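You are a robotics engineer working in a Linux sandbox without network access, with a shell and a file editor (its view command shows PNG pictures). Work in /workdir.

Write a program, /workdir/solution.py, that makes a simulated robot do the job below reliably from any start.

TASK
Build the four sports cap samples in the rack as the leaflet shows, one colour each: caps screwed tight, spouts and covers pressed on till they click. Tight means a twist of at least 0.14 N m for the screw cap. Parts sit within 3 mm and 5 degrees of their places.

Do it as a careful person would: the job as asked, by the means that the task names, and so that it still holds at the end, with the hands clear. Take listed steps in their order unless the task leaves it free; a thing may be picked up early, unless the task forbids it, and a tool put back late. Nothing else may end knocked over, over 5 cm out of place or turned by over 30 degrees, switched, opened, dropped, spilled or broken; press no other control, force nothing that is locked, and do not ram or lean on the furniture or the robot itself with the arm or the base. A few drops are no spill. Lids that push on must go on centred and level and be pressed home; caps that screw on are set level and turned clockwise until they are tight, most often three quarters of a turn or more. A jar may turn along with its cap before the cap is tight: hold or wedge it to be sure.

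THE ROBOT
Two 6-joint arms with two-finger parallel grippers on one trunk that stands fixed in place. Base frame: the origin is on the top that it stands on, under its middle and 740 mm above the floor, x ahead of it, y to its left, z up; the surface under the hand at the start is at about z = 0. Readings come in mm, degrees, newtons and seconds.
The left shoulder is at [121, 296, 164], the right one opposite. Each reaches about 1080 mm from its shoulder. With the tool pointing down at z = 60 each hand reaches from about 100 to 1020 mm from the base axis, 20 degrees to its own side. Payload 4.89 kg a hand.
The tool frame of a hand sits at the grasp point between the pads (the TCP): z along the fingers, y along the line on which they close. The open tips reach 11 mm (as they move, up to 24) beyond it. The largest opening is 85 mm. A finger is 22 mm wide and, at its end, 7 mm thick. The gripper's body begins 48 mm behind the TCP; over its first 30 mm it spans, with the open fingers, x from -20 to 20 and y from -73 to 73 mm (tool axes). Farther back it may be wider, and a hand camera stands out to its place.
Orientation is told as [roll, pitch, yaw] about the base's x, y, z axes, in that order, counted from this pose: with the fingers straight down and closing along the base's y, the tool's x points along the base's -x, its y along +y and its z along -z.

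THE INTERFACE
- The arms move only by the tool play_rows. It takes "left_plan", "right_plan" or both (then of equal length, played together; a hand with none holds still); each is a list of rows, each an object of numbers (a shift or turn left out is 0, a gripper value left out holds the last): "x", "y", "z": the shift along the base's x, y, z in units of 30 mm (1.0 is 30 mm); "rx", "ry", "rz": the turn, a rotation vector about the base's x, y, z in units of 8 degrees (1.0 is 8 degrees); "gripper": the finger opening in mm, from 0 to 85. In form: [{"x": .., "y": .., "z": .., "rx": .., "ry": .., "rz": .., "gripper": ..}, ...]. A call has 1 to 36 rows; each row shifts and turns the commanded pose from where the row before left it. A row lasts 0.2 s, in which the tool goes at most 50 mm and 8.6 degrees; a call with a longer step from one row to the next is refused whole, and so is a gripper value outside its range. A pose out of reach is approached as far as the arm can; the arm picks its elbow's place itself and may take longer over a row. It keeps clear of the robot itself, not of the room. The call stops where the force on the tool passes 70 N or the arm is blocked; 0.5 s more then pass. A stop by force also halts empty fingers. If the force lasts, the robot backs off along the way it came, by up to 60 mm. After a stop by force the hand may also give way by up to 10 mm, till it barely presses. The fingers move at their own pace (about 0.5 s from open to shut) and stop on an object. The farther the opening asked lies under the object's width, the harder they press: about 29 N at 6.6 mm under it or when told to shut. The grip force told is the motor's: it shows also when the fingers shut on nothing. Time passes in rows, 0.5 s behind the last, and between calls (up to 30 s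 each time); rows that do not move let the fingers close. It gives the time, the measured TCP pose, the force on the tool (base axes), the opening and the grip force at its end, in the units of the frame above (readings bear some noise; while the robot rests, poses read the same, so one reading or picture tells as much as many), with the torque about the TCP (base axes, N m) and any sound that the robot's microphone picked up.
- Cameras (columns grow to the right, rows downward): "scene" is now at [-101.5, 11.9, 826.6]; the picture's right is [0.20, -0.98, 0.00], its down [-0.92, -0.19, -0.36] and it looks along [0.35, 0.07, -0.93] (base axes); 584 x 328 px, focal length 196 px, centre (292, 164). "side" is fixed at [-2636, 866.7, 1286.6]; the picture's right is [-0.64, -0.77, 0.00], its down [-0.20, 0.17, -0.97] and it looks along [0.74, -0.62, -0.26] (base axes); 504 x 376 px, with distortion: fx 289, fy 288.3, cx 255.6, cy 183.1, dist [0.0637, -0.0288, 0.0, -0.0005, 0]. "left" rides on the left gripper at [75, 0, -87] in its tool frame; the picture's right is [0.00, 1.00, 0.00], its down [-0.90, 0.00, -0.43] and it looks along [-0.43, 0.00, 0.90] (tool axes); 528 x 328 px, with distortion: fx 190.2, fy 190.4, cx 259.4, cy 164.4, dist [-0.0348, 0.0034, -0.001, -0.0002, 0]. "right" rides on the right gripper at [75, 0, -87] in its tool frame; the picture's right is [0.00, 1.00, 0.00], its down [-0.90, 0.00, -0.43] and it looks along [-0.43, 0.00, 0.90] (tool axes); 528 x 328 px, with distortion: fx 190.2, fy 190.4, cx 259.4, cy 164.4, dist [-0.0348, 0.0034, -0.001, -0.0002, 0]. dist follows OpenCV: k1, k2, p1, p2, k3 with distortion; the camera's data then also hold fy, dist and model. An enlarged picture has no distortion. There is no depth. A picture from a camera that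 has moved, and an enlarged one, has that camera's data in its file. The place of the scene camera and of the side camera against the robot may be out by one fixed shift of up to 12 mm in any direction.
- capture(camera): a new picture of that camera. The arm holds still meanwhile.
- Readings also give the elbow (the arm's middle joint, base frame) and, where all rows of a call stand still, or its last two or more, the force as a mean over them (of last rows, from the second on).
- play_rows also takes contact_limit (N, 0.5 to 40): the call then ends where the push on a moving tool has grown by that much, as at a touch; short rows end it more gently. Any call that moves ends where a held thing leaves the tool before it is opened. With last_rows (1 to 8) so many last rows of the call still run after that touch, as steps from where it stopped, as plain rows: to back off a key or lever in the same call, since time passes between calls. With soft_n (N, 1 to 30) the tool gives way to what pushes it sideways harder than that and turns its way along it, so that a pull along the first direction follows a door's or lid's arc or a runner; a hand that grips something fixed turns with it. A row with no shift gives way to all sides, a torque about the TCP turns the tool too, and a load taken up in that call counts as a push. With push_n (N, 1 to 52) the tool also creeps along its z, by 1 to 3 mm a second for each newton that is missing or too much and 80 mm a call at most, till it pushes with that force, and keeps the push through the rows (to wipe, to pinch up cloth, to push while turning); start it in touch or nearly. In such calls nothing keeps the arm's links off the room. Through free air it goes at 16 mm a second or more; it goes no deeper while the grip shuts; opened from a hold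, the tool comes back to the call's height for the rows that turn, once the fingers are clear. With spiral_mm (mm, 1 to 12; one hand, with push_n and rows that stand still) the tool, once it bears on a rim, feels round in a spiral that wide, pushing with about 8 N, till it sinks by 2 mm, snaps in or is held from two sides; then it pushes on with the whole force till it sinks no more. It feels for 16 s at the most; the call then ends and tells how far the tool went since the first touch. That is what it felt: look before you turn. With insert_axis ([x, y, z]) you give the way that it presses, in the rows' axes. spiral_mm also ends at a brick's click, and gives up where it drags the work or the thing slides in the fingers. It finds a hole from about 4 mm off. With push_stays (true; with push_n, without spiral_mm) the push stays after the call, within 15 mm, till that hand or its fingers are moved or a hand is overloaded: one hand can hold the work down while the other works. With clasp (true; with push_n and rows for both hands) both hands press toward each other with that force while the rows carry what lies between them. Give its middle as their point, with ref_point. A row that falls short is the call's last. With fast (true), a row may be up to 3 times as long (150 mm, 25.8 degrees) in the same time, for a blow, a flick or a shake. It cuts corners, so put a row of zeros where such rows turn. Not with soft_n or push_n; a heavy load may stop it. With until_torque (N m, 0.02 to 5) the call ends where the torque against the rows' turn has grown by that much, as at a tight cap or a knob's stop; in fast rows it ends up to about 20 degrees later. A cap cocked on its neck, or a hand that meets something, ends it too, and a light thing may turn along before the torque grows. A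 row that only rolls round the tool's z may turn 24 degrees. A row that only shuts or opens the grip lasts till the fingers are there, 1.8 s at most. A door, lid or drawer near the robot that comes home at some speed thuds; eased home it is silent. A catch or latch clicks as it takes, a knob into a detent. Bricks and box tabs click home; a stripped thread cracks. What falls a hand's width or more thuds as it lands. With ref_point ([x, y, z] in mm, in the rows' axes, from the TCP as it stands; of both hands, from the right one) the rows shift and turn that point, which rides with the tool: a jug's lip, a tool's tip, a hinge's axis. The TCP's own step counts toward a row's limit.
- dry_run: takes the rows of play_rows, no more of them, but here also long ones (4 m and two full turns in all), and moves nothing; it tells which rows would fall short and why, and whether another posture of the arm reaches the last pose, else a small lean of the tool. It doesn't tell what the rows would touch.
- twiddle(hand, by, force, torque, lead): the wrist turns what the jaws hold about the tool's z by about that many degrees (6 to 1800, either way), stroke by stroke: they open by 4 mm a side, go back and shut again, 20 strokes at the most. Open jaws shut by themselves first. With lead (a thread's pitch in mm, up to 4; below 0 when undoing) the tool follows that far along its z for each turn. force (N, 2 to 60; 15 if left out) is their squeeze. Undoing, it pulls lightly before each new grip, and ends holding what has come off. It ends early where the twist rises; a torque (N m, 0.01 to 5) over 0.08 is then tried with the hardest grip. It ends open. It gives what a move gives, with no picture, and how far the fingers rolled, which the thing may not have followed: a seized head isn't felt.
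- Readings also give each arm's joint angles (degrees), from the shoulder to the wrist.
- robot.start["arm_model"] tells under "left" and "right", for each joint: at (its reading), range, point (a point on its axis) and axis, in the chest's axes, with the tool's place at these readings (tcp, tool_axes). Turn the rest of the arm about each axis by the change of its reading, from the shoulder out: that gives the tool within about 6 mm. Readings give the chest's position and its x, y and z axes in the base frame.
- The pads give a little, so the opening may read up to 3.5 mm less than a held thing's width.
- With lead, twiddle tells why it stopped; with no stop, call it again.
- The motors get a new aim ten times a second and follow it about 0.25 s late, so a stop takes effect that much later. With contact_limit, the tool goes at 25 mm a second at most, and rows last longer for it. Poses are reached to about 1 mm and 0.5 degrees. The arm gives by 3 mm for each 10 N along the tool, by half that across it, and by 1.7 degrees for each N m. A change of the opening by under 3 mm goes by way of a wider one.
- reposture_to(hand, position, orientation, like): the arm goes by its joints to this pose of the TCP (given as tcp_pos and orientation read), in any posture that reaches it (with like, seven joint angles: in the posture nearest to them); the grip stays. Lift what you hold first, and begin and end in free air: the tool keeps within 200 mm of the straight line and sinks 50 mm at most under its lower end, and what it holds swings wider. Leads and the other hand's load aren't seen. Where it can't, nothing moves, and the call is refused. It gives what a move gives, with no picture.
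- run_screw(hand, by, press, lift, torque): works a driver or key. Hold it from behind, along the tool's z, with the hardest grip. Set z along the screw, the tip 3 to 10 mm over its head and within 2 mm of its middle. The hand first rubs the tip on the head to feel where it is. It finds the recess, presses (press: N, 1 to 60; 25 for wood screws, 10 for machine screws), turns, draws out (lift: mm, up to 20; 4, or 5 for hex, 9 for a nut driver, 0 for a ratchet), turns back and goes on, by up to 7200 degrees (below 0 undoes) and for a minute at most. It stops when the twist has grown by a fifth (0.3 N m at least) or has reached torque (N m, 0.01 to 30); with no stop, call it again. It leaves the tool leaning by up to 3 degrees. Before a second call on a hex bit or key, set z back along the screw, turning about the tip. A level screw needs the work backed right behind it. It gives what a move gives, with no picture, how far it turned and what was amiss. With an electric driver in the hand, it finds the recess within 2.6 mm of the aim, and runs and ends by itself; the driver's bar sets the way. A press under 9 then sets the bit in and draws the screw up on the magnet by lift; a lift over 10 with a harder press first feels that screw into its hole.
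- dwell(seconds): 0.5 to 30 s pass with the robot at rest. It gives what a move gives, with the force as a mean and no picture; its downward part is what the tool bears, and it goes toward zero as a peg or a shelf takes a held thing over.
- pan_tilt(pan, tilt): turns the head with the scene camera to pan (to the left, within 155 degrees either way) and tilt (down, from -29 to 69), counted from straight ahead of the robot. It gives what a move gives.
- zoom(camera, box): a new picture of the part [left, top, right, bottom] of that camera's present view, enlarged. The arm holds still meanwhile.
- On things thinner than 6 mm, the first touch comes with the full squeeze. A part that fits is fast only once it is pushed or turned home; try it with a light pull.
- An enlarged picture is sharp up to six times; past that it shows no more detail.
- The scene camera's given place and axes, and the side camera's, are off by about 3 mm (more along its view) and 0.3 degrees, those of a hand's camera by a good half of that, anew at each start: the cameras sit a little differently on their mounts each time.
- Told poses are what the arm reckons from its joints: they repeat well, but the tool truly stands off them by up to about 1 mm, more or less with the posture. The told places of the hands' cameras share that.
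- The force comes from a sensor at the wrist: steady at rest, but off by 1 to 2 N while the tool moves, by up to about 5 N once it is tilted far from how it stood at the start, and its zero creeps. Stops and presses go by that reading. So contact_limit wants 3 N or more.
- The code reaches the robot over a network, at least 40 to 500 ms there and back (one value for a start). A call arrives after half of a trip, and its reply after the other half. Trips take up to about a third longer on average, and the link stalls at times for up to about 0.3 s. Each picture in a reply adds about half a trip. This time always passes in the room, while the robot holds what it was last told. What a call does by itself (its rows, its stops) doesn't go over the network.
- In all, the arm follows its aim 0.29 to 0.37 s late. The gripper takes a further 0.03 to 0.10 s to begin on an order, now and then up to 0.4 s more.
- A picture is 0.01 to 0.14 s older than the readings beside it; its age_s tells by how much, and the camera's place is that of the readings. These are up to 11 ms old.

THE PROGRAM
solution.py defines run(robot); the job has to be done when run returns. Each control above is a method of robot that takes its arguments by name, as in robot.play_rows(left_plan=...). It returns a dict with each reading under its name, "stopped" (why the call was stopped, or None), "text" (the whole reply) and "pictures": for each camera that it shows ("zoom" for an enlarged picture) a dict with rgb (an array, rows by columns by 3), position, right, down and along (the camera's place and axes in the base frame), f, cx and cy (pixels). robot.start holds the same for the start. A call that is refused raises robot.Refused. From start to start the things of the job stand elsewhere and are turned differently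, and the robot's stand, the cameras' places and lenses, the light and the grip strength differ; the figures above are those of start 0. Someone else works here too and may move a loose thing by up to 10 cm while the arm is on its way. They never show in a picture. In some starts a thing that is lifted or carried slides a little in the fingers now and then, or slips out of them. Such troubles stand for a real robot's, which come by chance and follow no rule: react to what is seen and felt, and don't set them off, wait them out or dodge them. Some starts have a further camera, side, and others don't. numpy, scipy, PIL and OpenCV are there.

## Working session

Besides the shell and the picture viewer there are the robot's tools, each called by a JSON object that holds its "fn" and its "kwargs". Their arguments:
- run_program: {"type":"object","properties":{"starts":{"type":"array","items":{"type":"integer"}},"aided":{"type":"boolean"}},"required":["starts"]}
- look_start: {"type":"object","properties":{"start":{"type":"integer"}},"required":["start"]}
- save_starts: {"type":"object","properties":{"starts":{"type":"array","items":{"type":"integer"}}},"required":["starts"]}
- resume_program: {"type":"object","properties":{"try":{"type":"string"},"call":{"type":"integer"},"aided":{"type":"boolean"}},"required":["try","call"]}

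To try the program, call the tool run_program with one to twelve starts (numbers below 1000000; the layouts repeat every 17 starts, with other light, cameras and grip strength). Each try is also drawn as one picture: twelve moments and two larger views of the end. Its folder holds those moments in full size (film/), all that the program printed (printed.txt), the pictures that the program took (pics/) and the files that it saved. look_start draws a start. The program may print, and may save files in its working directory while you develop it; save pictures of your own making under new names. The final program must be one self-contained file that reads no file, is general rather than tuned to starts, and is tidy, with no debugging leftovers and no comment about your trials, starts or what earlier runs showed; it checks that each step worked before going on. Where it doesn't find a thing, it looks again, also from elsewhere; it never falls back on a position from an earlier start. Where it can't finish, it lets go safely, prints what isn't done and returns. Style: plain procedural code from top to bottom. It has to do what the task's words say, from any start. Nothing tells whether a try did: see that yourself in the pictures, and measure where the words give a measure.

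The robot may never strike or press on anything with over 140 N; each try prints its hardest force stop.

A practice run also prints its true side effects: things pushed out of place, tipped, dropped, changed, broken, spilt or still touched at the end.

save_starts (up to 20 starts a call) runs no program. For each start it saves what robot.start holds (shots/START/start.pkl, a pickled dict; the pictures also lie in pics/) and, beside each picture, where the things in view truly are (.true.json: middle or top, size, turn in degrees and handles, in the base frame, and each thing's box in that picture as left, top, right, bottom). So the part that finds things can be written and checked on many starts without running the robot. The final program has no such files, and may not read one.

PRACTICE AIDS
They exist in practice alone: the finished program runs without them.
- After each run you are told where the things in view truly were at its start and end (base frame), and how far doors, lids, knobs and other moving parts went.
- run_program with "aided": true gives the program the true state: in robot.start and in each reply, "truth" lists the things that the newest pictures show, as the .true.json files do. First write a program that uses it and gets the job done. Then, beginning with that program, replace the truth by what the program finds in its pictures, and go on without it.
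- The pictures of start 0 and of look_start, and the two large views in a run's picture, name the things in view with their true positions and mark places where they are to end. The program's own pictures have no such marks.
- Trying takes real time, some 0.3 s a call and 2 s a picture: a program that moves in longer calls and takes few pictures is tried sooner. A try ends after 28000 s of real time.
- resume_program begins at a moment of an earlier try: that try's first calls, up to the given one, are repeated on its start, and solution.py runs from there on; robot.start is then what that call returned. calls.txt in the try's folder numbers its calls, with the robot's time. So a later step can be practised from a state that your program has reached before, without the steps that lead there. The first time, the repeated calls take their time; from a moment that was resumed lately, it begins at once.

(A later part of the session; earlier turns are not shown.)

```bash
cd /workdir && ls -la . src dev runs
```

```text
.:
total 60
drwxr-xr-x  8 agent agent  4096 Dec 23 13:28 .
drwxr-xr-x 22 root  root   4096 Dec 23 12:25 ..
drwxr-xr-x  2 agent agent  4096 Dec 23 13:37 dev
-rw-r--r--  1 agent agent   651 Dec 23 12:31 mont.py
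drwxr-xr-x  2 agent agent  4096 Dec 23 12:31 pics
drwxr-xr-x 19 agent agent  4096 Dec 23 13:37 runs
drwxr-xr-x 19 agent agent  4096 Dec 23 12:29 shots
-rw-r--r--  1 agent agent 19198 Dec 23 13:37 solution.py
drwxr-xr-x  2 agent agent  4096 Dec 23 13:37 src
drwxr-xr-x  3 agent agent  4096 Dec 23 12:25 start0

dev:
total 80
drwxr-xr-x 2 agent agent 4096 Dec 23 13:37 .
drwxr-xr-x 8 agent agent 4096 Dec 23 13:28 ..
-rw-r--r-- 1 agent agent 3099 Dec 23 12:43 base.py
-rw-r--r-- 1 agent agent  554 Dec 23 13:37 consts_tmp.py
-rw-r--r-- 1 agent agent  859 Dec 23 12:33 e1.py
-rw-r--r-- 1 agent agent 1177 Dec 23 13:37 e10.py
-rw-r--r-- 1 agent agent  505 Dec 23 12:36 e2.py
-rw-r--r-- 1 agent agent 1093 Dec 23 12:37 e3.py
-rw-r--r-- 1 agent agent  826 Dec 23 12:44 e4.py
-rw-r--r-- 1 agent agent 1407 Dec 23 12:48 e5.py
-rw-r--r-- 1 agent agent  805 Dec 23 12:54 e6.py
-rw-r--r-- 1 agent agent  832 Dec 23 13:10 e7.py
-rw-r--r-- 1 agent agent  675 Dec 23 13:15 e8.py
-rw-r--r-- 1 agent agent  990 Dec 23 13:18 e9.py
-rw-r--r-- 1 agent agent 2922 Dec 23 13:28 feas.py
-rw-r--r-- 1 agent agent 2409 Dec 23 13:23 fit1.py
-rw-r--r-- 1 agent agent  803 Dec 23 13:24 fit2.py
-rw-r--r-- 1 agent agent 1913 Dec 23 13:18 kin.py
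-rw-r--r-- 1 agent agent 1260 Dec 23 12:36 pic.py
-rw-r--r-- 1 agent agent 1017 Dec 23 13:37 tmp_help.py

runs:
total 76
drwxr-xr-x 19 agent agent 4096 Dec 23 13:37 .
drwxr-xr-x  8 agent agent 4096 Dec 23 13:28 ..
drwxr-xr-x  4 agent agent 4096 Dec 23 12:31 002_start0
drwxr-xr-x  4 agent agent 4096 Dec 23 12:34 003_start4
drwxr-xr-x  4 agent agent 4096 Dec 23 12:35 004_start4
drwxr-xr-x  4 agent agent 4096 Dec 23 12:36 005_start4
drwxr-xr-x  4 agent agent 4096 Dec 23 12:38 006_start4
drwxr-xr-x  4 agent agent 4096 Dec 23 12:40 007_start4
drwxr-xr-x  4 agent agent 4096 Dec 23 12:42 008_start4
drwxr-xr-x  4 agent agent 4096 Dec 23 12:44 009_start4
drwxr-xr-x  4 agent agent 4096 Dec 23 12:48 010_start4
drwxr-xr-x  4 agent agent 4096 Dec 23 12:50 011_start4
drwxr-xr-x  4 agent agent 4096 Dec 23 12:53 012_start4
drwxr-xr-x  4 agent agent 4096 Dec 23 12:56 013_start4
drwxr-xr-x  4 agent agent 4096 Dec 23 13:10 014_start4
drwxr-xr-x  4 agent agent 4096 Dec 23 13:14 015_start4
drwxr-xr-x  4 agent agent 4096 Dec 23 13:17 016_start4
drwxr-xr-x  4 agent agent 4096 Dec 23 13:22 017_start4
drwxr-xr-x  4 agent agent 4096 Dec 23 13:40 018_start4

src:
total 28
drwxr-xr-x 2 agent agent 4096 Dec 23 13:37 .
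drwxr-xr-x 8 agent agent 4096 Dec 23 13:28 ..
-rw-r--r-- 1 agent agent 8686 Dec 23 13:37 10_arm.py
-rw-r--r-- 1 agent agent 7764 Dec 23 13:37 20_motion.py
```

```bash
cd /workdir && cat dev/consts_tmp.py src/10_arm.py src/20_motion.py
```

```text
import numpy as np, cv2
from scipy.spatial.transform import Rotation
UP=np.array([0,0,1.]); FINGERS_DOWN=np.diag([-1.,1,-1]); ARM_BASE=np.array([60,-420,164.])
MIRROR={'left':np.array([1,-1,1.]),'right':np.ones(3)}
JOINT_LOW=np.array([-170,-95,2,-66,-170,-175.]); JOINT_HIGH=np.array([170,112,164,273,170,175.])
WRIST_BEND=12; ARM_MARGIN=35
MAST=[((0,0,0),(0,0,50),55),((-100,0,110),(40,0,110),35),((0,0,120),(-150,0,740),25),((-130,0,740),(-110,0,840),60)]
JOINT_SWEEP=np.array([1,1,1,.6,.6,.3])
state=dict(aim={},sounds='',load={'left':[],'right':[]})
# ---------------------------------------------------------------- arm geometry

def rot(axis, degrees):
    return Rotation.from_rotvec(np.radians(degrees) * unit(axis)).as_matrix()


def unit(v):
    v = np.asarray(v, float)
    return v / np.maximum(np.linalg.norm(v, axis=-1, keepdims=True), 1e-9)


def heading(degrees):
    return np.array([np.cos(np.radians(degrees)), np.sin(np.radians(degrees)), 0.0])


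def azimuth(v):
    return float(np.degrees(np.arctan2(v[1], v[0])))


def tool_axes(yaw, tilt=0.0, rolled=False):
    """Fingers down, then leaned by tilt toward the heading yaw; rolled puts the camera on that side."""
    return rot(UP, yaw) @ rot([0, 1, 0], -tilt) @ rot(UP, 180.0 * rolled) @ FINGERS_DOWN


def forward(hand, joints):
    """Joint centres and tool pose for rows of six joint angles. The left arm mirrors the right one."""
    a = np.radians(np.atleast_2d(joints)).T
    u = np.stack([np.cos(a[0]), np.sin(a[0]), 0 * a[0]], 1)
    v = np.cross(UP, u)

    def in_plane(angle):
        return np.sin(angle)[:, None] * u + np.cos(angle)[:, None] * UP

    pitch = a[1] + a[2] - a[3] + np.pi / 2
    f = {"base": ARM_BASE + 0 * u, "v": v, "w": in_plane(pitch)}
    f["shoulder"] = f["base"] + 138 * v
    f["elbow_out"] = f["shoulder"] + 425 * in_plane(a[1])
    f["elbow"] = f["elbow_out"] - 131 * v
    f["wrist1"] = f["elbow"] + 392 * in_plane(a[1] + a[2])
    f["wrist2"] = f["wrist1"] + 127 * v
    f["wrist3"] = f["wrist2"] + 100 * f["w"]
    f["z"] = in_plane(pitch + np.pi / 2) * np.sin(a[4])[:, None] + v * np.cos(a[4])[:, None]
    f["x"] = -f["w"] * np.cos(a[5])[:, None] - np.cross(f["z"], f["w"]) * np.sin(a[5])[:, None]
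    f["tcp"] = f["wrist3"] + 242 * f["z"]
    f = {name: value * MIRROR[hand] for name, value in f.items()}
    f["axes"] = np.stack([f["x"], np.cross(f["z"], f["x"]), f["z"]], 2)
    return f


def inverse(hand, tcp, axes, wrist):
    """Joint angles for tool poses, with the wrist bent to one side (+1) or the other (-1); nan if out of reach."""
    axes = np.reshape(axes, (-1, 3, 3))
    centre = np.atleast_2d(tcp) * MIRROR[hand] - 242 * axes[:, :, 2] * MIRROR[hand] - ARM_BASE
    z = axes[:, :, 2] * MIRROR[hand] + 0 * centre
    x = axes[:, :, 0] * MIRROR[hand] + 0 * centre
    with np.errstate(invalid="ignore", divide="ignore"):
        pan = np.arctan2(centre[:, 1], centre[:, 0]) - np.arcsin(134 / np.hypot(centre[:, 0], centre[:, 1]))
        u = np.stack([np.cos(pan), np.sin(pan), 0 * pan], 1)
        v = np.cross(UP, u)
        bend = wrist * np.arccos(np.clip((z * v).sum(1), -1, 1))
        w = np.cross((z - v * np.cos(bend)[:, None]) / np.sin(bend)[:, None], v)
        out, high = ((centre - 100 * w) * u).sum(1), (centre - 100 * w)[:, 2]
        elbow = np.arccos((out ** 2 + high ** 2 - 425 ** 2 - 392 ** 2) / (2 * 425 * 392))
        lift = np.arctan2(out, high) - np.arctan2(392 * np.sin(elbow), 425 + 392 * np.cos(elbow))
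        pitch = lift + elbow + np.pi / 2 - np.arctan2((w * u).sum(1), w[:, 2])
        roll = np.arctan2(-(np.cross(z, w) * x).sum(1), -(w * x).sum(1))
        bend[np.abs(bend) < np.radians(WRIST_BEND + 1)] = np.nan
        middle = (JOINT_LOW + JOINT_HIGH) / 2
        return (np.degrees(np.stack([pan, lift, elbow, pitch, bend, roll], 1)) - middle + 180) % 360 - 180 + middle


def finger_reach(opening):
    """How far the finger tips stand beyond the TCP."""
    return 24.3 - 13 * (min(max(opening, 0), 85) / 85) ** 2.6


def hand_capsules(opening):
    """The gripper as (end, end, radius) in tool axes."""
    y, z = opening / 2, finger_reach(opening)
    knuckle = -63 - 0.3 * opening
    parts = [((0, -24, -85), (0, 24, -85), 22), ((0, 0, -68), (0, 0, -68), 21),
             ((81, 0, -100), (81, 0, -100), 19), ((45, 0, -118), (62, 0, -110), 9),
             ((-42, 0, -97), (-42, 0, -108), 19)]
    for side in (-1, 1):
        parts.append(((0, side * (y + 25), z - 48), (0, side * 62, knuckle), 11))
        parts.append(((0, side * (y + 12), z - 44), (0, side * (y + 12), z - 44), 13))
        for x in (-1, 1):
            parts.append(((5 * x, side * (y + 6), z - 6), (5 * x, side * (y + 6), z - 36), 6.5))
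            parts.append(((12 * x, side * (y + 8), z - 58), (12 * x, side * 14, -78), 7))
    return parts


def link_capsules(f):
    """The arm's links as (end, end, radius), from the column to the gripper's body."""
    return [(f["base"] - 140 * UP, f["base"] + 20 * UP, 62),
            (f["shoulder"] - 100 * f["v"], f["shoulder"] + 20 * f["v"], 60),
            (f["shoulder"], f["elbow_out"], 50),
            (f["elbow"] + 10 * f["v"], f["elbow"] + 140 * f["v"], 57),
            (f["elbow"], f["wrist1"], 40),
            (f["wrist1"] - 20 * f["v"], f["wrist1"] + 120 * f["v"], 40),
            (f["wrist2"] - 10 * f["w"], f["wrist2"] + 110 * f["w"], 40),
            (f["wrist3"] - 20 * f["z"], f["tcp"] - 178 * f["z"], 40),
            (f["tcp"] - 160 * f["z"], f["tcp"] - 118 * f["z"], 40)]


def arm_capsules(hand, joints, opening):
    """Links and gripper of one arm in one posture, in the base frame."""
    f = forward(hand, joints)
    tcp, axes = f["tcp"][0], f["axes"][0]
    return ([(a[0], b[0], r) for a, b, r in link_capsules(f)]
            + [(tcp + axes @ a, tcp + axes @ b, r) for a, b, r in hand_capsules(opening)])


def beads(capsules):
    """Capsules as strings of spheres: centres, radii and the capsule that each one belongs to."""
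    centres, radii, owner = [], [], []
    for i, (a, b, r) in enumerate(capsules):
        a, b = np.asarray(a, float), np.asarray(b, float)
        length = np.nanmax(np.r_[np.linalg.norm(np.atleast_2d(b - a), axis=1), 0])
        for t in np.linspace(0, 1, int(np.ceil(length / (1.1 * r))) + 1):
            centres.append(a + t * (b - a))
            radii.append(r)
            owner.append(i)
    return np.stack(centres, -2), np.array(radii, float), np.array(owner)


def capsule_gaps(points, capsules):
    """Distance from each point to each capsule's surface."""
    a, b, r = (np.array(column, np.float32) for column in zip(*capsules))
    p = points.reshape(-1, 3).astype(np.float32)
    d = b - a
    dd = (d * d).sum(1) + 1e-6
    along = p @ d.T - (a * d).sum(1)
    t = np.clip(along / dd, 0, 1)
    square = (p * p).sum(1)[:, None] - 2 * (p @ a.T) + (a * a).sum(1) - t * (2 * along - t * dd)
    return (np.sqrt(np.maximum(square, 0)) - r).reshape(points.shape[:-1] + (len(r),))


def box_gap(points, box):
    centre, axes, half = box
    d = np.abs((points - centre) @ axes) - half
    return np.linalg.norm(np.maximum(d, 0), axis=-1) + np.minimum(d.max(-1), 0)


def clearance(hand, joints, opening, scene, load=()):
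    """The least room, in mm, that the arm and its load have in each posture; below 0 it may not stand there."""
    joints = np.atleast_2d(joints)
    room = np.full(len(joints), -99.0)
    with np.errstate(invalid="ignore"):
        valid = ((joints > JOINT_LOW + 3) & (joints < JOINT_HIGH - 3)).all(1)
    for first in range(0, valid.sum(), 150):
        rows = np.flatnonzero(valid)[first:first + 150]
        f = forward(hand, joints[rows])
        links = link_capsules(f)
        link_centres, link_radii, link_owner = beads(links[1:])
        local, hand_radii, _ = beads(hand_capsules(opening) + list(load))
        centres = np.concatenate([link_centres, f["tcp"][:, None] + local @ f["axes"].transpose(0, 2, 1)], 1)
        radii = np.r_[link_radii, hand_radii]
        owner = np.r_[link_owner + 1, np.full(len(hand_radii), len(links))]
        is_link = owner < len(links) - 1

        gap = np.minimum(centres[..., 2], capsule_gaps(centres, scene["capsules"]).min(-1))
        for box in scene["boxes"]:
            gap = np.minimum(gap, box_gap(centres, box))
        gap = gap - radii - 6 * is_link
        if scene["arm"]:
            other = capsule_gaps(centres, scene["arm"])
            gap = np.minimum(gap, other[..., :len(links) - 1].min(-1) - radii - ARM_MARGIN)
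            gap = np.minimum(gap, other[..., len(links) - 1:].min(-1) - radii - ARM_MARGIN * is_link)

        # The controller refuses postures that bring the wrist or the hand near the arm's own shoulder.
        outer = owner >= 5
        own = np.full((len(rows), outer.sum()), 999.0)
        for a, b, r in links[:3]:
            d = (b - a)[:, None]
            rel = centres[:, outer] - a[:, None]
            t = np.clip((rel * d).sum(2) / (d * d).sum(2), 0, 1)
            own = np.minimum(own, np.linalg.norm(rel - t[..., None] * d, axis=2) - r)
        own = (own - radii[outer] - np.where(is_link[outer], 43, 36)).min(1)
        room[rows] = np.where(own < 0, np.minimum(own, gap.min(1)), np.minimum(gap.min(1), 16 + 2 * own))
    return room
# ---------------------------------------------------------------- moving the arms

class Trouble(Exception):
    """A step did not go as planned."""


def order(name, **arguments):
    """Call the robot and keep its newest readings."""
    reply = getattr(state["robot"], name)(**arguments)
    if "left_tcp_pos" in reply:
        state["readings"] = reply
    return reply


def reading(hand, name):
    return np.array(state["readings"][f"{hand}_{name}"], float)


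def joints_of(hand):
    return np.delete(reading(hand, "joint angles"), 2)


def opening_of(hand):
    return float(reading(hand, "opening"))


def pose_of(hand):
    turn = Rotation.from_euler("xyz", reading(hand, "orientation"), degrees=True).as_matrix()
    return reading(hand, "tcp_pos"), turn @ FINGERS_DOWN


def aim_of(hand):
    """The commanded pose, from which the next row starts."""
    return state["aim"].get(hand) or pose_of(hand)


def other(hand):
    return "left" if hand == "right" else "right"


def turn_between(axes_from, axes_to):
    return np.degrees(Rotation.from_matrix(axes_to @ axes_from.T).as_rotvec())


def follow(hand, poses, grip=None, **options):
    """Play one row for each pose. Gives the reason why the arm stopped early, or None."""
    rows, last = [], aim_of(hand)
    for pose in poses:
        step = np.r_[(pose[0] - last[0]) / 30, turn_between(last[1], pose[1]) / 8]
        rows.append(dict(zip(("x", "y", "z", "rx", "ry", "rz"), map(float, step))))
        last = pose
    if grip is not None:
        rows[0]["gripper"] = float(grip)
    for first in range(0, len(rows), 36):
        reply = order("play_rows", **{f"{hand}_plan": rows[first:first + 36]}, **options)
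        state["sounds"] += str(reply.get("sound", ""))
        stop = reply["stopped"] or next((key for key in reply if "out of reach" in key), None)
        if stop:
            state["aim"][hand] = None
            return stop
    state["aim"][hand] = None if "push_n" in options else last
    return None


def line(start, tcp, axes, step=30.0, turn=7.0):
    """Evenly spaced poses along a straight move."""
    shift, twist = tcp - start[0], turn_between(start[1], axes)
    count = max(1, int(np.ceil(max(np.linalg.norm(shift) / step, np.linalg.norm(twist) / turn))))
    return [(start[0] + shift * t, Rotation.from_rotvec(twist * t, degrees=True).as_matrix() @ start[1])
            for t in np.arange(1, count + 1) / count]


def slide(hand, tcp, axes=None, step=30.0, rest=0, **options):
    """A straight move, then some rows at rest. Gives the reason why the arm stopped early, or None."""
    start = aim_of(hand)
    poses = line(start, np.asarray(tcp, float), start[1] if axes is None else axes, step)
    return follow(hand, poses + poses[-1:] * rest, **options)


def must(stop):
    if stop:
        raise Trouble(stop)


def settle_at(hand, tcp, axes):
    """Go to a nearby pose and trim away what the joints' friction leaves over."""
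    must(slide(hand, tcp, axes, step=10, rest=2))
    for _ in range(2):
        at, turned = pose_of(hand)
        if np.linalg.norm((tcp - at)[:2]) < 0.5:
            break
        aim = aim_of(hand)
        twist = Rotation.from_rotvec(0.5 * turn_between(turned, axes), degrees=True).as_matrix()
        must(slide(hand, aim[0] + 0.7 * (tcp - at), twist @ aim[1], rest=2))


def set_grip(hand, opening):
    order("play_rows", **{f"{hand}_plan": [{"gripper": float(opening)}]})
    return opening_of(hand)


def between(a, b, step=2.5):
    count = max(1, int(np.ceil(np.abs((b - a) * JOINT_SWEEP).max() / step)))
    return a + (b - a) * (np.arange(1, count + 1) / count)[:, None]


def find_path(hand, start, goal, opening, scene, load):
    """Corners of a clear joint path: two random trees grown toward each other, then pulled straight."""
    need = min(12.0, clearance(hand, np.array([start, goal]), opening, scene, load).min() - 1.5)
    crossing = start[4] * goal[4] < 0

    def free_part(a, b):
        points = between(a, b)
        good = clearance(hand, points, opening, scene, load) >= need
        if not crossing:
            good &= np.abs(points[:, 4]) > min(WRIST_BEND, abs(start[4]) - 1)
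        return points[:len(points) if good.all() else int(np.argmin(good))], good.all()

    def is_free(a, b):
        return free_part(a, b)[1]

    def grow(tree, target):
        nodes, parents = tree
        near = int(np.argmin(np.linalg.norm((np.array(nodes) - target) * JOINT_SWEEP, axis=1)))
        points, arrived = free_part(nodes[near], target)
        for point in list(points[7:-3:8]) + [target] * int(arrived):
            nodes.append(point)
            parents.append(near)
            near = len(nodes) - 1
        return arrived

    def branch(tree):
        path, i = [], len(tree[0]) - 1
        while i >= 0:
            path.append(tree[0][i])
            i = tree[1][i]
        return path

    if is_free(start, goal):
        return [start, goal]
    random = np.random.default_rng(1)
    trees = [([start], [-1]), ([goal], [-1])]
    for attempt in range(1200):
        mine, theirs = trees[attempt % 2], trees[1 - attempt % 2]
        target = start + (goal - start) * random.uniform() + random.normal(size=6) * (12 + attempt / 12)
        target[1:3] -= random.uniform(0, 25, 2)
        size = len(mine[0])
        grow(mine, np.clip(target, JOINT_LOW + 5, JOINT_HIGH - 5))
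        if len(mine[0]) > size and grow(theirs, mine[0][-1]):
            break
    else:
        raise Trouble(f"no clear way for the {hand} arm")
    path = branch(trees[0])[::-1] + branch(trees[1])[1:]
    corners, i = [start], 0
    while i < len(path) - 1:
        i = next((j for j in range(len(path) - 1, i + 1, -1) if is_free(path[i], path[j])), i + 1)
        corners.append(path[i])
    return corners


def travel(hand, goal, grip=None):
    """Move an arm to a posture along a clear path."""
    start = joints_of(hand)
    opening = opening_of(hand) if grip is None else max(grip, opening_of(hand))
    corners = find_path(hand, start, goal, opening, scene_for(hand), state["load"][hand])
    points = []
    for a, b in zip(corners, corners[1:]):
        f = forward(hand, between(a, b, 1.0))
        shift = np.linalg.norm(np.diff(f["tcp"], axis=0), axis=1).max(initial=0)
        twist = np.linalg.norm(np.diff(f["axes"], axis=0), axis=(1, 2)).max(initial=0) * 40.6
        count = int(np.ceil(len(f["tcp"]) * max(shift / 36, twist / 7, 0.16)))
        points += [a + (b - a) * t for t in np.arange(1, count + 1) / count] + [b]
    poses = []
    for i, point in enumerate(points):
        f = forward(hand, point)
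        pose = f["tcp"][0], f["axes"][0]
        before = points[i - 1] if i else start
        if start[4] * goal[4] < 0 and (min(abs(point[4]), abs(before[4])) < WRIST_BEND - 3):
            # Rows cannot steer the wrist through its stretched posture; the joints are moved directly there.
            if poses:
                must(follow(hand, poses, grip))
                poses = []
            if abs(point[4]) >= WRIST_BEND - 3:
                angles = Rotation.from_matrix(pose[1] @ FINGERS_DOWN).as_euler("xyz", degrees=True)
                state["aim"][hand] = None
                try:
                    must(order("reposture_to", hand=hand, position=pose[0].tolist(), orientation=angles.tolist(),
                               like=np.insert(point, 2, 0.0).tolist())["stopped"])
                except state["robot"].Refused as refusal:
                    raise Trouble(str(refusal))
        else:
            poses += line(poses[-1] if poses else aim_of(hand), *pose, step=45, turn=8.2)
    must(follow(hand, poses + poses[-1:], grip))
    if np.abs(joints_of(hand) - goal).max() > 6:
        raise Trouble(f"the {hand} arm is not in the planned posture")
```

```bash
cd /workdir && cat dev/tmp_help.py dev/e10.py dev/pic.py mont.py
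```

```text
def scene_for(hand):
    Rl=rot(UP,10)
    return dict(capsules=MAST+[((300,33,0),(300,33,112),17)],boxes=[(np.array([300,0,21.]),np.eye(3),np.array([28,135,21.])),(np.array([580,8,0])+Rl@[-96+67+45,0,133-23],Rl@rot([0,1,0],27),np.array([50,210,150.]))],arm=arm_capsules(other(hand),joints_of(other(hand)),opening_of(other(hand))))
def show(h,tag=''):
    r=state['readings']; print(tag,r['clock'],r[h+'_tcp_pos'],r[h+'_orientation'],'F',r[h+'_ft_force'],'T',r[h+'_ft_torque'],'o',r[h+'_opening'],r[h+'_grasp_force'],(r['stopped'] or '')[:90],{k:v for k,v in r.items() if not k.startswith(('left_','right_','chest','head','left joints','right joints','stopped')) and k not in('text','pictures','truth','clock','arm_model')} or '')
def st(h='right'):
    r=order('capture',camera=h); state['truth']=r['truth']; print('     ',[(t['name'][:5],t['centre'],t['yaw'],t['tilt']) for t in r['truth'] if np.hypot(t['centre'][0]-300,t['centre'][1]-20)<30])
def begin(robot): state['robot']=robot; state['readings']=robot.start
def run(robot):
    begin(robot)
    H=np.array([300.5,34.5,0]); h='right'
    set_grip(h,45); state['aim'][h]=None
    must(slide(h,H+[0,0,111],tool_axes(-90))); must(slide(h,H+[0,0,111],tool_axes(60)))
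    cand=[(y,t,r) for y in np.arange(0,360,10.) for t in (76,70) for r in (0,1)]
    A=np.array([tool_axes(*x) for x in cand]); P=H+[0,0,62]-12*A[:,:,2]
    sc=scene_for('left'); sc['capsules']=MAST
    q=inverse('left',P-50*A[:,:,2],A,-1); rm=np.minimum(clearance('left',q,40,sc),clearance('left',inverse('left',P,A,-1),40,sc))
    i=np.argmax(rm); print(cand[i],rm[i],q[i])
    travel('left',q[i],40); show('left','pre')
    print(slide('left',P[i],contact_limit=8)); set_grip('left',0); show('left','hold')
    qs=inverse(h,H+[0,0,111],np.array([tool_axes(y) for y in np.arange(-100,160,10)]),1)
    sc=scene_for(h); sc['capsules']=MAST; print(clearance(h,qs,45,sc).round())
    set_grip(h,0); show(h,'grip'); st()
    p,R=aim_of(h)
    for a in (5,10,15,10,0,-10,-20):
        slide(h,p,rot(UP,a)@R); show(h,'undo%d'%a); st()
    for a in (-25,-30,-35,-40,-50):
        slide(h,p,rot(UP,a)@R); show(h,'turn%d'%a); print('    left Tz',reading('left','ft_torque')); st()
import json, numpy as np, cv2
def load(path):
    d=json.load(open(path[:-4]+'.json')); d={k:(np.array(v) if isinstance(v,list) else v) for k,v in d.items()}
    d['rgb']=cv2.imread(path)[:,:,::-1].copy(); return d
def ortho(pic,c,ex,ey,w,h,res):
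    u,v=np.meshgrid((np.arange(int(w/res))+.5)*res-w/2,(np.arange(int(h/res))+.5)*res-h/2)
    P=np.asarray(c,float)+u[...,None]*np.asarray(ex,float)+v[...,None]*np.asarray(ey,float)-pic['position']
    x=P@pic['right']/(P@pic['along']); y=P@pic['down']/(P@pic['along'])
    if 'dist' in pic:
        k=pic['dist']; r2=x*x+y*y; s=1+k[0]*r2+k[1]*r2*r2
        x,y=x*s+2*k[2]*x*y+k[3]*(r2+2*x*x),y*s+k[2]*(r2+2*y*y)+2*k[3]*x*y
    im=cv2.remap(pic['rgb'],(pic['cx']+pic['f']*x-.5).astype('f'),(pic['cy']+pic.get('fy',pic['f'])*y-.5).astype('f'),cv2.INTER_CUBIC)
    return im
def grid(im,res,step=10):
    im=im.copy(); h,w=im.shape[:2]
    for k in range(-40,41):
        x=int(round(w/2+k*step/res)); y=int(round(h/2+k*step/res))
        if 0<=x<w: im[::6,x]=(255,0,255); cv2.putText(im,str(k*step),(x+1,10),0,.35,(255,255,255))
        if 0<=y<h: im[y,::6]=(255,0,255); cv2.putText(im,str(k*step),(1,y-1),0,.35,(255,255,255))
    return im
def save(im,name='/workdir/pics/a.png'): cv2.imwrite(name,im[:,:,::-1])
import sys
from PIL import Image, ImageDraw
def mont(files,out,cols=3,scale=1.0,label=True):
    ims=[Image.open(f).convert('RGB') for f in files]
    ims=[im.resize((int(im.width*scale),int(im.height*scale)),Image.LANCZOS) for im in ims]
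    w=max(i.width for i in ims);h=max(i.height for i in ims)
    rows=(len(ims)+cols-1)//cols
    W=Image.new('RGB',(w*cols,h*rows))
    for j,im in enumerate(ims):
        if label: ImageDraw.Draw(im).text((2,2),files[j].split('/')[-1],fill=(255,0,255))
        W.paste(im,((j%cols)*w,(j//cols)*h))
    W.save(out)
if __name__=='__main__':
    mont(sys.argv[4:],sys.argv[1],int(sys.argv[2]),float(sys.argv[3]))
```

View /workdir/start0/pics/000_scene.png

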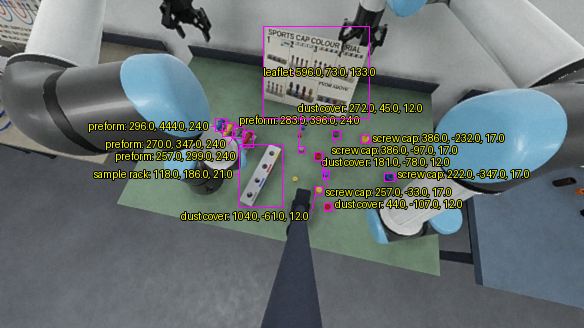

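```bash
cd /workdir && cat runs/018_start4/printed.txt | cut -c1-330; ls runs/002_start0/pics; cat dev/base.py; cat shots/4/pics/000_right.true.json | head -c 3000
```

```text
(np.float64(330.0), 70, 0) 5.191153768816491 [  58.12480596    3.83684488  143.39929459   34.81016266 -116.29322798
 -169.64003896]
pre 170.2 [250.7, 63.7, 83.1] [0.3, -69.9, -30.2] F [0.3, 3.2, -1.8] T [-0.17, -0.41, -0.46] o 40.0 0.1  
None
hold 173.9 [290.7, 40.3, 65.8] [0.0, -70.0, -29.9] F [-0.4, 1.5, -0.4] T [-0.24, -0.41, -0.48] o 22.8 25.6  
[ 3.  4.  3.  5.  6.  9. 12. 15. 12.  9.  6.  5.  3.  4.  3.  4.  6.  4.
  3.  4.  3.  5.  6.  9. 12. 15.]
grip 175.6 [300.8, 35.6, 105.9] [0.6, -0.2, 59.9] F [-2.8, 2.1, -0.2] T [0.17, 0.14, -0.01] o 32.9 25.4  
      [('sampl', [300.0, 1.0, 21.0], -90.0, 0), ('prefo', [301.0, 35.0, 55.0], 32.0, 0), ('screw', [301.0, 35.0, 102.0], -133.0, 1)]
undo5 176.6 [300.6, 35.7, 106.0] [0.4, -0.2, 64.5] F [-0.5, 2.4, 0.3] T [0.15, 0.14, -0.2] o 32.9 25.4  
      [('sampl', [300.0, 1.0, 21.0], -90.0, 0), ('prefo', [301.0, 35.0, 55.0], 33.0, 0), ('screw', [301.0, 35.0, 102.0], -129.0, 0)]
undo10 177.7 [300.9, 35.6, 106.0] [0.7, -0.2, 69.4] F [-2.9, 2.7, 0.4] T [0.2, 0.07, -0.14] o 32.9 25.7  
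      [('sampl', [300.0, 1.0, 21.0], -90.0, 0), ('prefo', [301.0, 35.0, 55.0], 33.0, 0), ('screw', [301.0, 35.0, 102.0], -124.0, 0)]
undo15 178.7 [300.9, 35.6, 106.1] [0.8, -0.2, 74.7] F [-2.5, 3.0, 0.1] T [0.2, 0.07, -0.1] o 32.9 25.5  
      [('sampl', [300.0, 1.0, 21.0], -90.0, 0), ('prefo', [301.0, 35.0, 55.0], 33.0, 0), ('screw', [301.0, 35.0, 102.0], -119.0, 0)]
undo10 179.7 [300.9, 35.7, 106.0] [0.8, -0.1, 70.2] F [-2.8, 0.4, -0.1] T [0.11, 0.01, 0.12] o 32.9 25.3  
      [('sampl', [300.0, 1.0, 21.0], -90.0, 0), ('prefo', [301.0, 35.0, 55.0], 32.0, 0), ('screw', [301.0, 35.0, 102.0], -123.0, 0)]
undo0 180.9 [301.0, 35.6, 106.0] [0.7, -0.1, 60.2] F [-2.9, 0.3, 0.1] T [0.06, 0.03, 0.23] o 32.9 25.6  
      [('sampl', [300.0, 1.0, 21.0], -90.0, 0), ('prefo', [301.0, 35.0, 55.0], 32.0, 0), ('screw', [301.0, 35.0, 102.0], -133.0, 0)]
undo-10 182.1 [300.9, 35.6, 105.9] [0.5, -0.2, 50.6] F [-2.6, -0.8, 0.2] T [0.1, 0.04, 0.41] o 32.9 24.9  
      [('sampl', [300.0, 1.0, 21.0], -90.0, 0), ('prefo', [301.0, 35.0, 55.0], 31.0, 0), ('screw', [301.0, 35.0, 102.0], -143.0, 0)]
undo-20 183.3 [300.6, 35.7, 105.9] [0.4, -0.1, 40.3] F [-2.3, -0.8, 0.0] T [0.15, -0.02, 0.29] o 32.9 25.9  
      [('sampl', [300.0, 1.0, 21.0], -90.0, 0), ('prefo', [301.0, 35.0, 55.0], 21.0, 0), ('screw', [301.0, 35.0, 102.0], -153.0, 0)]
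turn-25 184.3 [301.0, 35.4, 105.9] [0.6, 0.0, 35.5] F [-3.8, -1.3, 0.5] T [0.15, 0.01, 0.36] o 32.9 24.9  
    left Tz [-0.3  -0.2  -0.85]
      [('sampl', [300.0, 1.0, 21.0], -90.0, 0), ('prefo', [301.0, 35.0, 55.0], 16.0, 0), ('screw', [301.0, 35.0, 102.0], -158.0, 0)]
turn-30 185.5 [300.9, 35.5, 105.9] [0.5, 0.0, 30.7] F [-2.8, -1.0, -0.4] T [0.23, 0.01, 0.47] o 32.9 25.6  
    left Tz [-0.33 -0.22 -0.92]
      [('sampl', [300.0, 1.0, 21.0], -90.0, 0), ('prefo', [301.0, 35.0, 55.0], 11.0, 0), ('screw', [301.0, 35.0, 102.0], -163.0, 1)]
turn-35 186.5 [300.4, 35.5, 105.9] [0.4, -0.1, 25.6] F [-3.0, -1.2, 0.2] T [0.12, -0.06, 0.46] o 32.9 25.6  
    left Tz [-0.29 -0.22 -0.89]
      [('sampl', [300.0, 1.0, 21.0], -90.0, 0), ('prefo', [300.0, 35.0, 55.0], 6.0, 0), ('screw', [301.0, 35.0, 102.0], -168.0, 0)]
turn-40 187.5 [301.2, 35.2, 105.9] [0.5, -0.1, 20.8] F [-2.9, -1.1, 0.3] T [0.11, -0.06, 0.43] o 32.9 24.9  
    left Tz [-0.28 -0.29 -0.84]
      [('sampl', [301.0, 1.0, 21.0], -90.0, 0), ('prefo', [301.0, 35.0, 55.0], 1.0, 0), ('screw', [301.0, 35.0, 102.0], -173.0, 0)]
turn-50 188.8 [300.6, 35.1, 105.9] [0.5, -0.2, 10.5] F [-1.4, -0.3, -0.3] T [0.04, -0.02, 0.26] o 32.9 25.7  
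    left Tz [-0.19 -0.28 -0.74]
      [('sampl', [301.0, 1.0, 21.0], -90.0, 0), ('prefo', [300.0, 35.0, 55.0], -9.0, 0), ('screw', [301.0, 35.0, 102.0], 177.0, 0)]
000_left.json
000_left.png
000_right.json
000_right.png
000_scene.json
000_scene.png
000_side.json
000_side.png
001_zoom.json
001_zoom.png
002_zoom.json
002_zoom.png
003_zoom.json
003_zoom.png
004_zoom.json
004_zoom.png
005_zoom.json
005_zoom.png
006_zoom.json
006_zoom.png
008_left.json
008_left.png
009_zoom.json
009_zoom.png
import numpy as np, cv2, json, pickle
from scipy.spatial.transform import Rotation as Rot
DOWN=np.diag([-1.,1.,-1.])
Z=np.array([0,0,1.])
S={}
def rot(axis,deg): return Rot.from_rotvec(np.radians(deg)*np.asarray(axis,float)/np.linalg.norm(axis)).as_matrix()
def call(name,**k):
    r=getattr(S['robot'],name)(**k)
    if 'left_tcp_pos' in r: S['r']=r
    if 'truth' in r: S['truth']=r['truth']
    return r
def pose(h):
    r=S['r']; return np.array(r[h+'_tcp_pos'],float), Rot.from_euler('xyz',r[h+'_orientation'],degrees=True).as_matrix()@DOWN
def down(yaw): return rot(Z,yaw)@DOWN
def rows(p0,R0,p1,R1,step=40,turn=7,grip=None):
    d=np.asarray(p1)-p0; w=np.degrees(Rot.from_matrix(R1@R0.T).as_rotvec())
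    n=max(1,int(np.ceil(max(np.linalg.norm(d)/step,np.linalg.norm(w)/turn))))
    row=dict(zip(('x','y','z','rx','ry','rz'),[float(a) for a in np.r_[d/n/30,w/n/8]]))
    if grip is not None: row['gripper']=grip
    return [dict(row) for _ in range(n)]
def show(h,tag=''):
    r=S['r']; print(tag,r['clock'],r[h+'_tcp_pos'],r[h+'_orientation'],'F',r[h+'_ft_force'],'T',r[h+'_ft_torque'],'o',r[h+'_opening'],r[h+'_grasp_force'],(r['stopped'] or '')[:110],{k:v for k,v in r.items() if not k.startswith(('left_','right_','chest','head','left joints','right joints','stopped')) and k not in('text','pictures','truth','stopped','clock','arm_model')} or '')
def move(h,p=None,R=None,step=40,turn=7,grip=None,quiet=False,**k):
    p0,R0=pose(h)
    rs=rows(p0,R0,p0 if p is None else p,R0 if R is None else R,step,turn,grip)
    for i in range(0,len(rs),36):
        r=call('play_rows',**{h+'_plan':rs[i:i+36]},**k)
        if r['stopped']: break
    if not quiet: show(h,'move')
    return r
def grip(h,w):
    r=call('play_rows',**{h+'_plan':[dict(gripper=w)]}); show(h,'grip'); return r
CAM=np.array([75,0,-87.]); CR=np.array([[0,1,0],[-0.903,0,-0.43],[-0.43,0,0.903]])
def zoom_at(h,P,mag):
    p,R=pose(h); c=CR@(R.T@(np.asarray(P)-p)-CAM); u=259.4+190.2*c[0]/c[2]; v=164.4+190.4*c[1]/c[2]
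    w,hh=264/mag,164/mag
    return call('zoom',camera=h,box=[float(np.clip(u,w,528-w)-w),float(np.clip(v,hh,328-hh)-hh),float(np.clip(u,w,528-w)+w),float(np.clip(v,hh,328-hh)+hh)])['pictures']['zoom']
def things(name): return [t for t in S['truth'] if t['name']==name]
def begin(robot):
    S['robot']=robot; S['r']=robot.start; S['truth']=robot.start.get('truth')
def tr(name,near,rad=60):
    for t in things(name):
        if np.hypot(t['centre'][0]-near[0],t['centre'][1]-near[1])<rad: print('   truth',name,t['centre'],t['yaw'],t['tilt'],t['foot_top_z'])
def nearest(name,P):
    t=min(things(name),key=lambda t:np.hypot(t['centre'][0]-P[0],t['centre'][1]-P[1])); return np.array([*t['centre'][:2],0.])
def pick(h,name,C,z,w,yaw=0):
    C=np.array([C[0],C[1],0.])
    for k in range(3):
        move(h,C+[0,0,120],down(yaw),grip=w,quiet=True)
        call('capture',camera=h); C=nearest(name,C)
        move(h,C+[0,0,70],down(yaw),quiet=True)
        move(h,C+[0,0,z],down(yaw),contact_limit=10)
        if grip(h,0)[h+'_opening']>5: break
    move(h,C+[0,0,190],down(yaw),quiet=True)
    return C
{"time_s": 0.0, "things": [{"name": "sample rack", "centre": [300.0, 0.0, 21.0], "size": [270.0, 56.0, 42.0], "yaw": -90.0, "tilt": 0, "foot_top_z": [0.0, 42.0], "box": [450, -9, 533, 29]}, {"name": "preform", "centre": [334.0, 301.0, 24.0], "size": [33.0, 33.0, 93.0], "yaw": -86.0, "tilt": 90, "foot_top_z": [6.0, 41.0]}, {"name": "preform", "centre": [326.0, 402.0, 24.0], "size": [33.0, 33.0, 93.0], "yaw": -86.0, "tilt": 90, "foot_top_z": [6.0, 41.0]}, {"name": "preform", "centre": [338.0, 251.0, 24.0], "size": [33.0, 33.0, 93.0], "yaw": -86.0, "tilt": 90, "foot_top_z": [6.0, 41.0]}, {"name": "preform", "centre": [330.0, 352.0, 24.0], "size": [33.0, 33.0, 93.0], "yaw": -86.0, "tilt": 90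, "foot_top_z": [6.0, 41.0]}, {"name": "screw cap", "centre": [273.0, -390.0, 17.0], "size": [34.0, 34.0, 34.0], "yaw": 83.0, "tilt": 0, "foot_top_z": [0.0, 34.0], "box": [310, -14, 330, -4]}, {"name": "spout", "centre": [287.0, -441.0, 9.0], "size": [19.0, 19.0, 18.0], "yaw": 75.0, "tilt": 0, "foot_top_z": [0.0, 18.0], "box": [284, -14, 296, 0]}, {"name": "dust cover", "centre": [392.0, -36.0, 12.0], "size": [28.0, 28.0, 24.0], "yaw": 179.0, "tilt": 0, "foot_top_z": [0.0, 24.0], "box": [479, 56, 506, 73]}, {"name": "screw cap", "centre": [162.0, -112.0, 17.0], "size": [34.0, 34.0, 34.0], "yaw": 166.0, "tilt": 0, "foot_top_z": [0.0, 34.0]}, {"name": "spout", "centre": [106.0, -230.0, 9.0], "size": [19.0, 19.0, 18.0], "yaw": -82.0, "tilt": 0, "foot_top_z": [0.0, 18.0]}, {"name": "screw cap", "centre": [295.0, -269.0, 17.0], "size": [34.0, 34.0, 34.0], "yaw": -122.0, "tilt": 0, "foot_top_z": [0.0, 34.0], "box": [377, -12, 403, 13]}, {"name": "dust cover", "centre": [220.0, 59.0, 12.0], "size": [28.0, 28.0, 24.0], "yaw": 144.0, "tilt": 0, "foot_top_z": [0.0, 24.0]}, {"name": "screw cap", "centre": [217.0, -201.0, 17.0], "size": [34.0, 34.0, 34.0], "yaw": 47.0, "tilt": 0, "foot_top_z": [0.0, 34.0]}, {"name": "spout", "centre": [288.0, -202.0, 9.0], "size": [19.0, 19.0, 18.0], "yaw": 6.0, "tilt": 0, "foot_top_z": [0.0, 18.0], "box": [419, -11, 439, 5]}, {"name": "dust cover", "centre": [350.0, -326.0, 12.0], "size": [28.0, 28.0, 24.0], "yaw": 66.0, "tilt": 0, "foot_top_z": [0.0, 24.0], "box": [342, 26, 362, 46]}, {"name": "leaflet", "centre": [580.0, 8.0, 133.0], "size": [420.0, 193.0, 265.0], "yaw": -80.0, "tilt": 0, "foot_top_z": [0.0, 265.0], "box": [375, 101, 535, 291]}]}
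```

```bash
cd /workdir && python3 mont.py pics/m.png 2 1.3 runs/002_start0/pics/001_zoom.png runs/002_start0/pics/002_zoom.png runs/002_start0/pics/003_zoom.png runs/002_start0/pics/004_zoom.png runs/002_start0/pics/005_zoom.png runs/002_start0/pics/009_zoom.png; ls runs/003_start4/pics runs/004_start4/pics; cat runs/018_start4/calls.txt | tail -45 | cut -c1-200
```

```text
runs/003_start4/pics:
000_left.json
000_left.png
000_right.json
000_right.png
000_scene.json
000_scene.png
001_zoom.json
001_zoom.png
004_right.json
004_right.png
005_zoom.json
005_zoom.png
006_zoom.json
006_zoom.png
012_zoom.json
012_zoom.png
016_zoom.json
016_zoom.png
019_zoom.json
019_zoom.png
024_left.json
024_left.png
025_zoom.json
025_zoom.png
026_zoom.json
026_zoom.png
027_zoom.json
027_zoom.png
030_left.json
030_left.png
032_left.json
032_left.png
034_left.json
034_left.png
036_left.json
036_left.png
038_left.json
038_left.png

runs/004_start4/pics:
000_left.json
000_left.png
000_right.json
000_right.png
000_scene.json
000_scene.png
035_right.json
035_right.png
036_zoom.json
036_zoom.png
94 136.8 s play_rows
95 136.9 s capture
96 138.6 s play_rows
97 138.7 s capture
98 140.4 s play_rows
99 140.5 s capture
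100 142.3 s play_rows
101 142.3 s capture
102 144.1 s play_rows
103 144.2 s capture
104 146.2 s play_rows
105 147.0 s play_rows
106 152.1 s play_rows
107 159.3 s play_rows
108 160.6 s reposture_to
109 168.5 s play_rows
110 170.2 s play_rows
111 172.8 s play_rows
112 173.9 s play_rows
113 175.6 s play_rows
114 175.7 s capture
115 176.6 s play_rows
116 176.7 s capture
117 177.7 s play_rows
118 177.8 s capture
119 178.7 s play_rows
120 178.8 s capture
121 179.7 s play_rows
122 179.7 s capture
123 180.9 s play_rows
124 181.0 s capture
125 182.1 s play_rows
126 182.2 s capture
127 183.3 s play_rows
128 183.4 s capture
129 184.3 s play_rows
130 184.4 s capture
131 185.5 s play_rows
132 185.6 s capture
133 186.5 s play_rows
134 186.6 s capture
135 187.5 s play_rows
136 187.6 s capture
137 188.8 s play_rows
138 188.8 s capture
```

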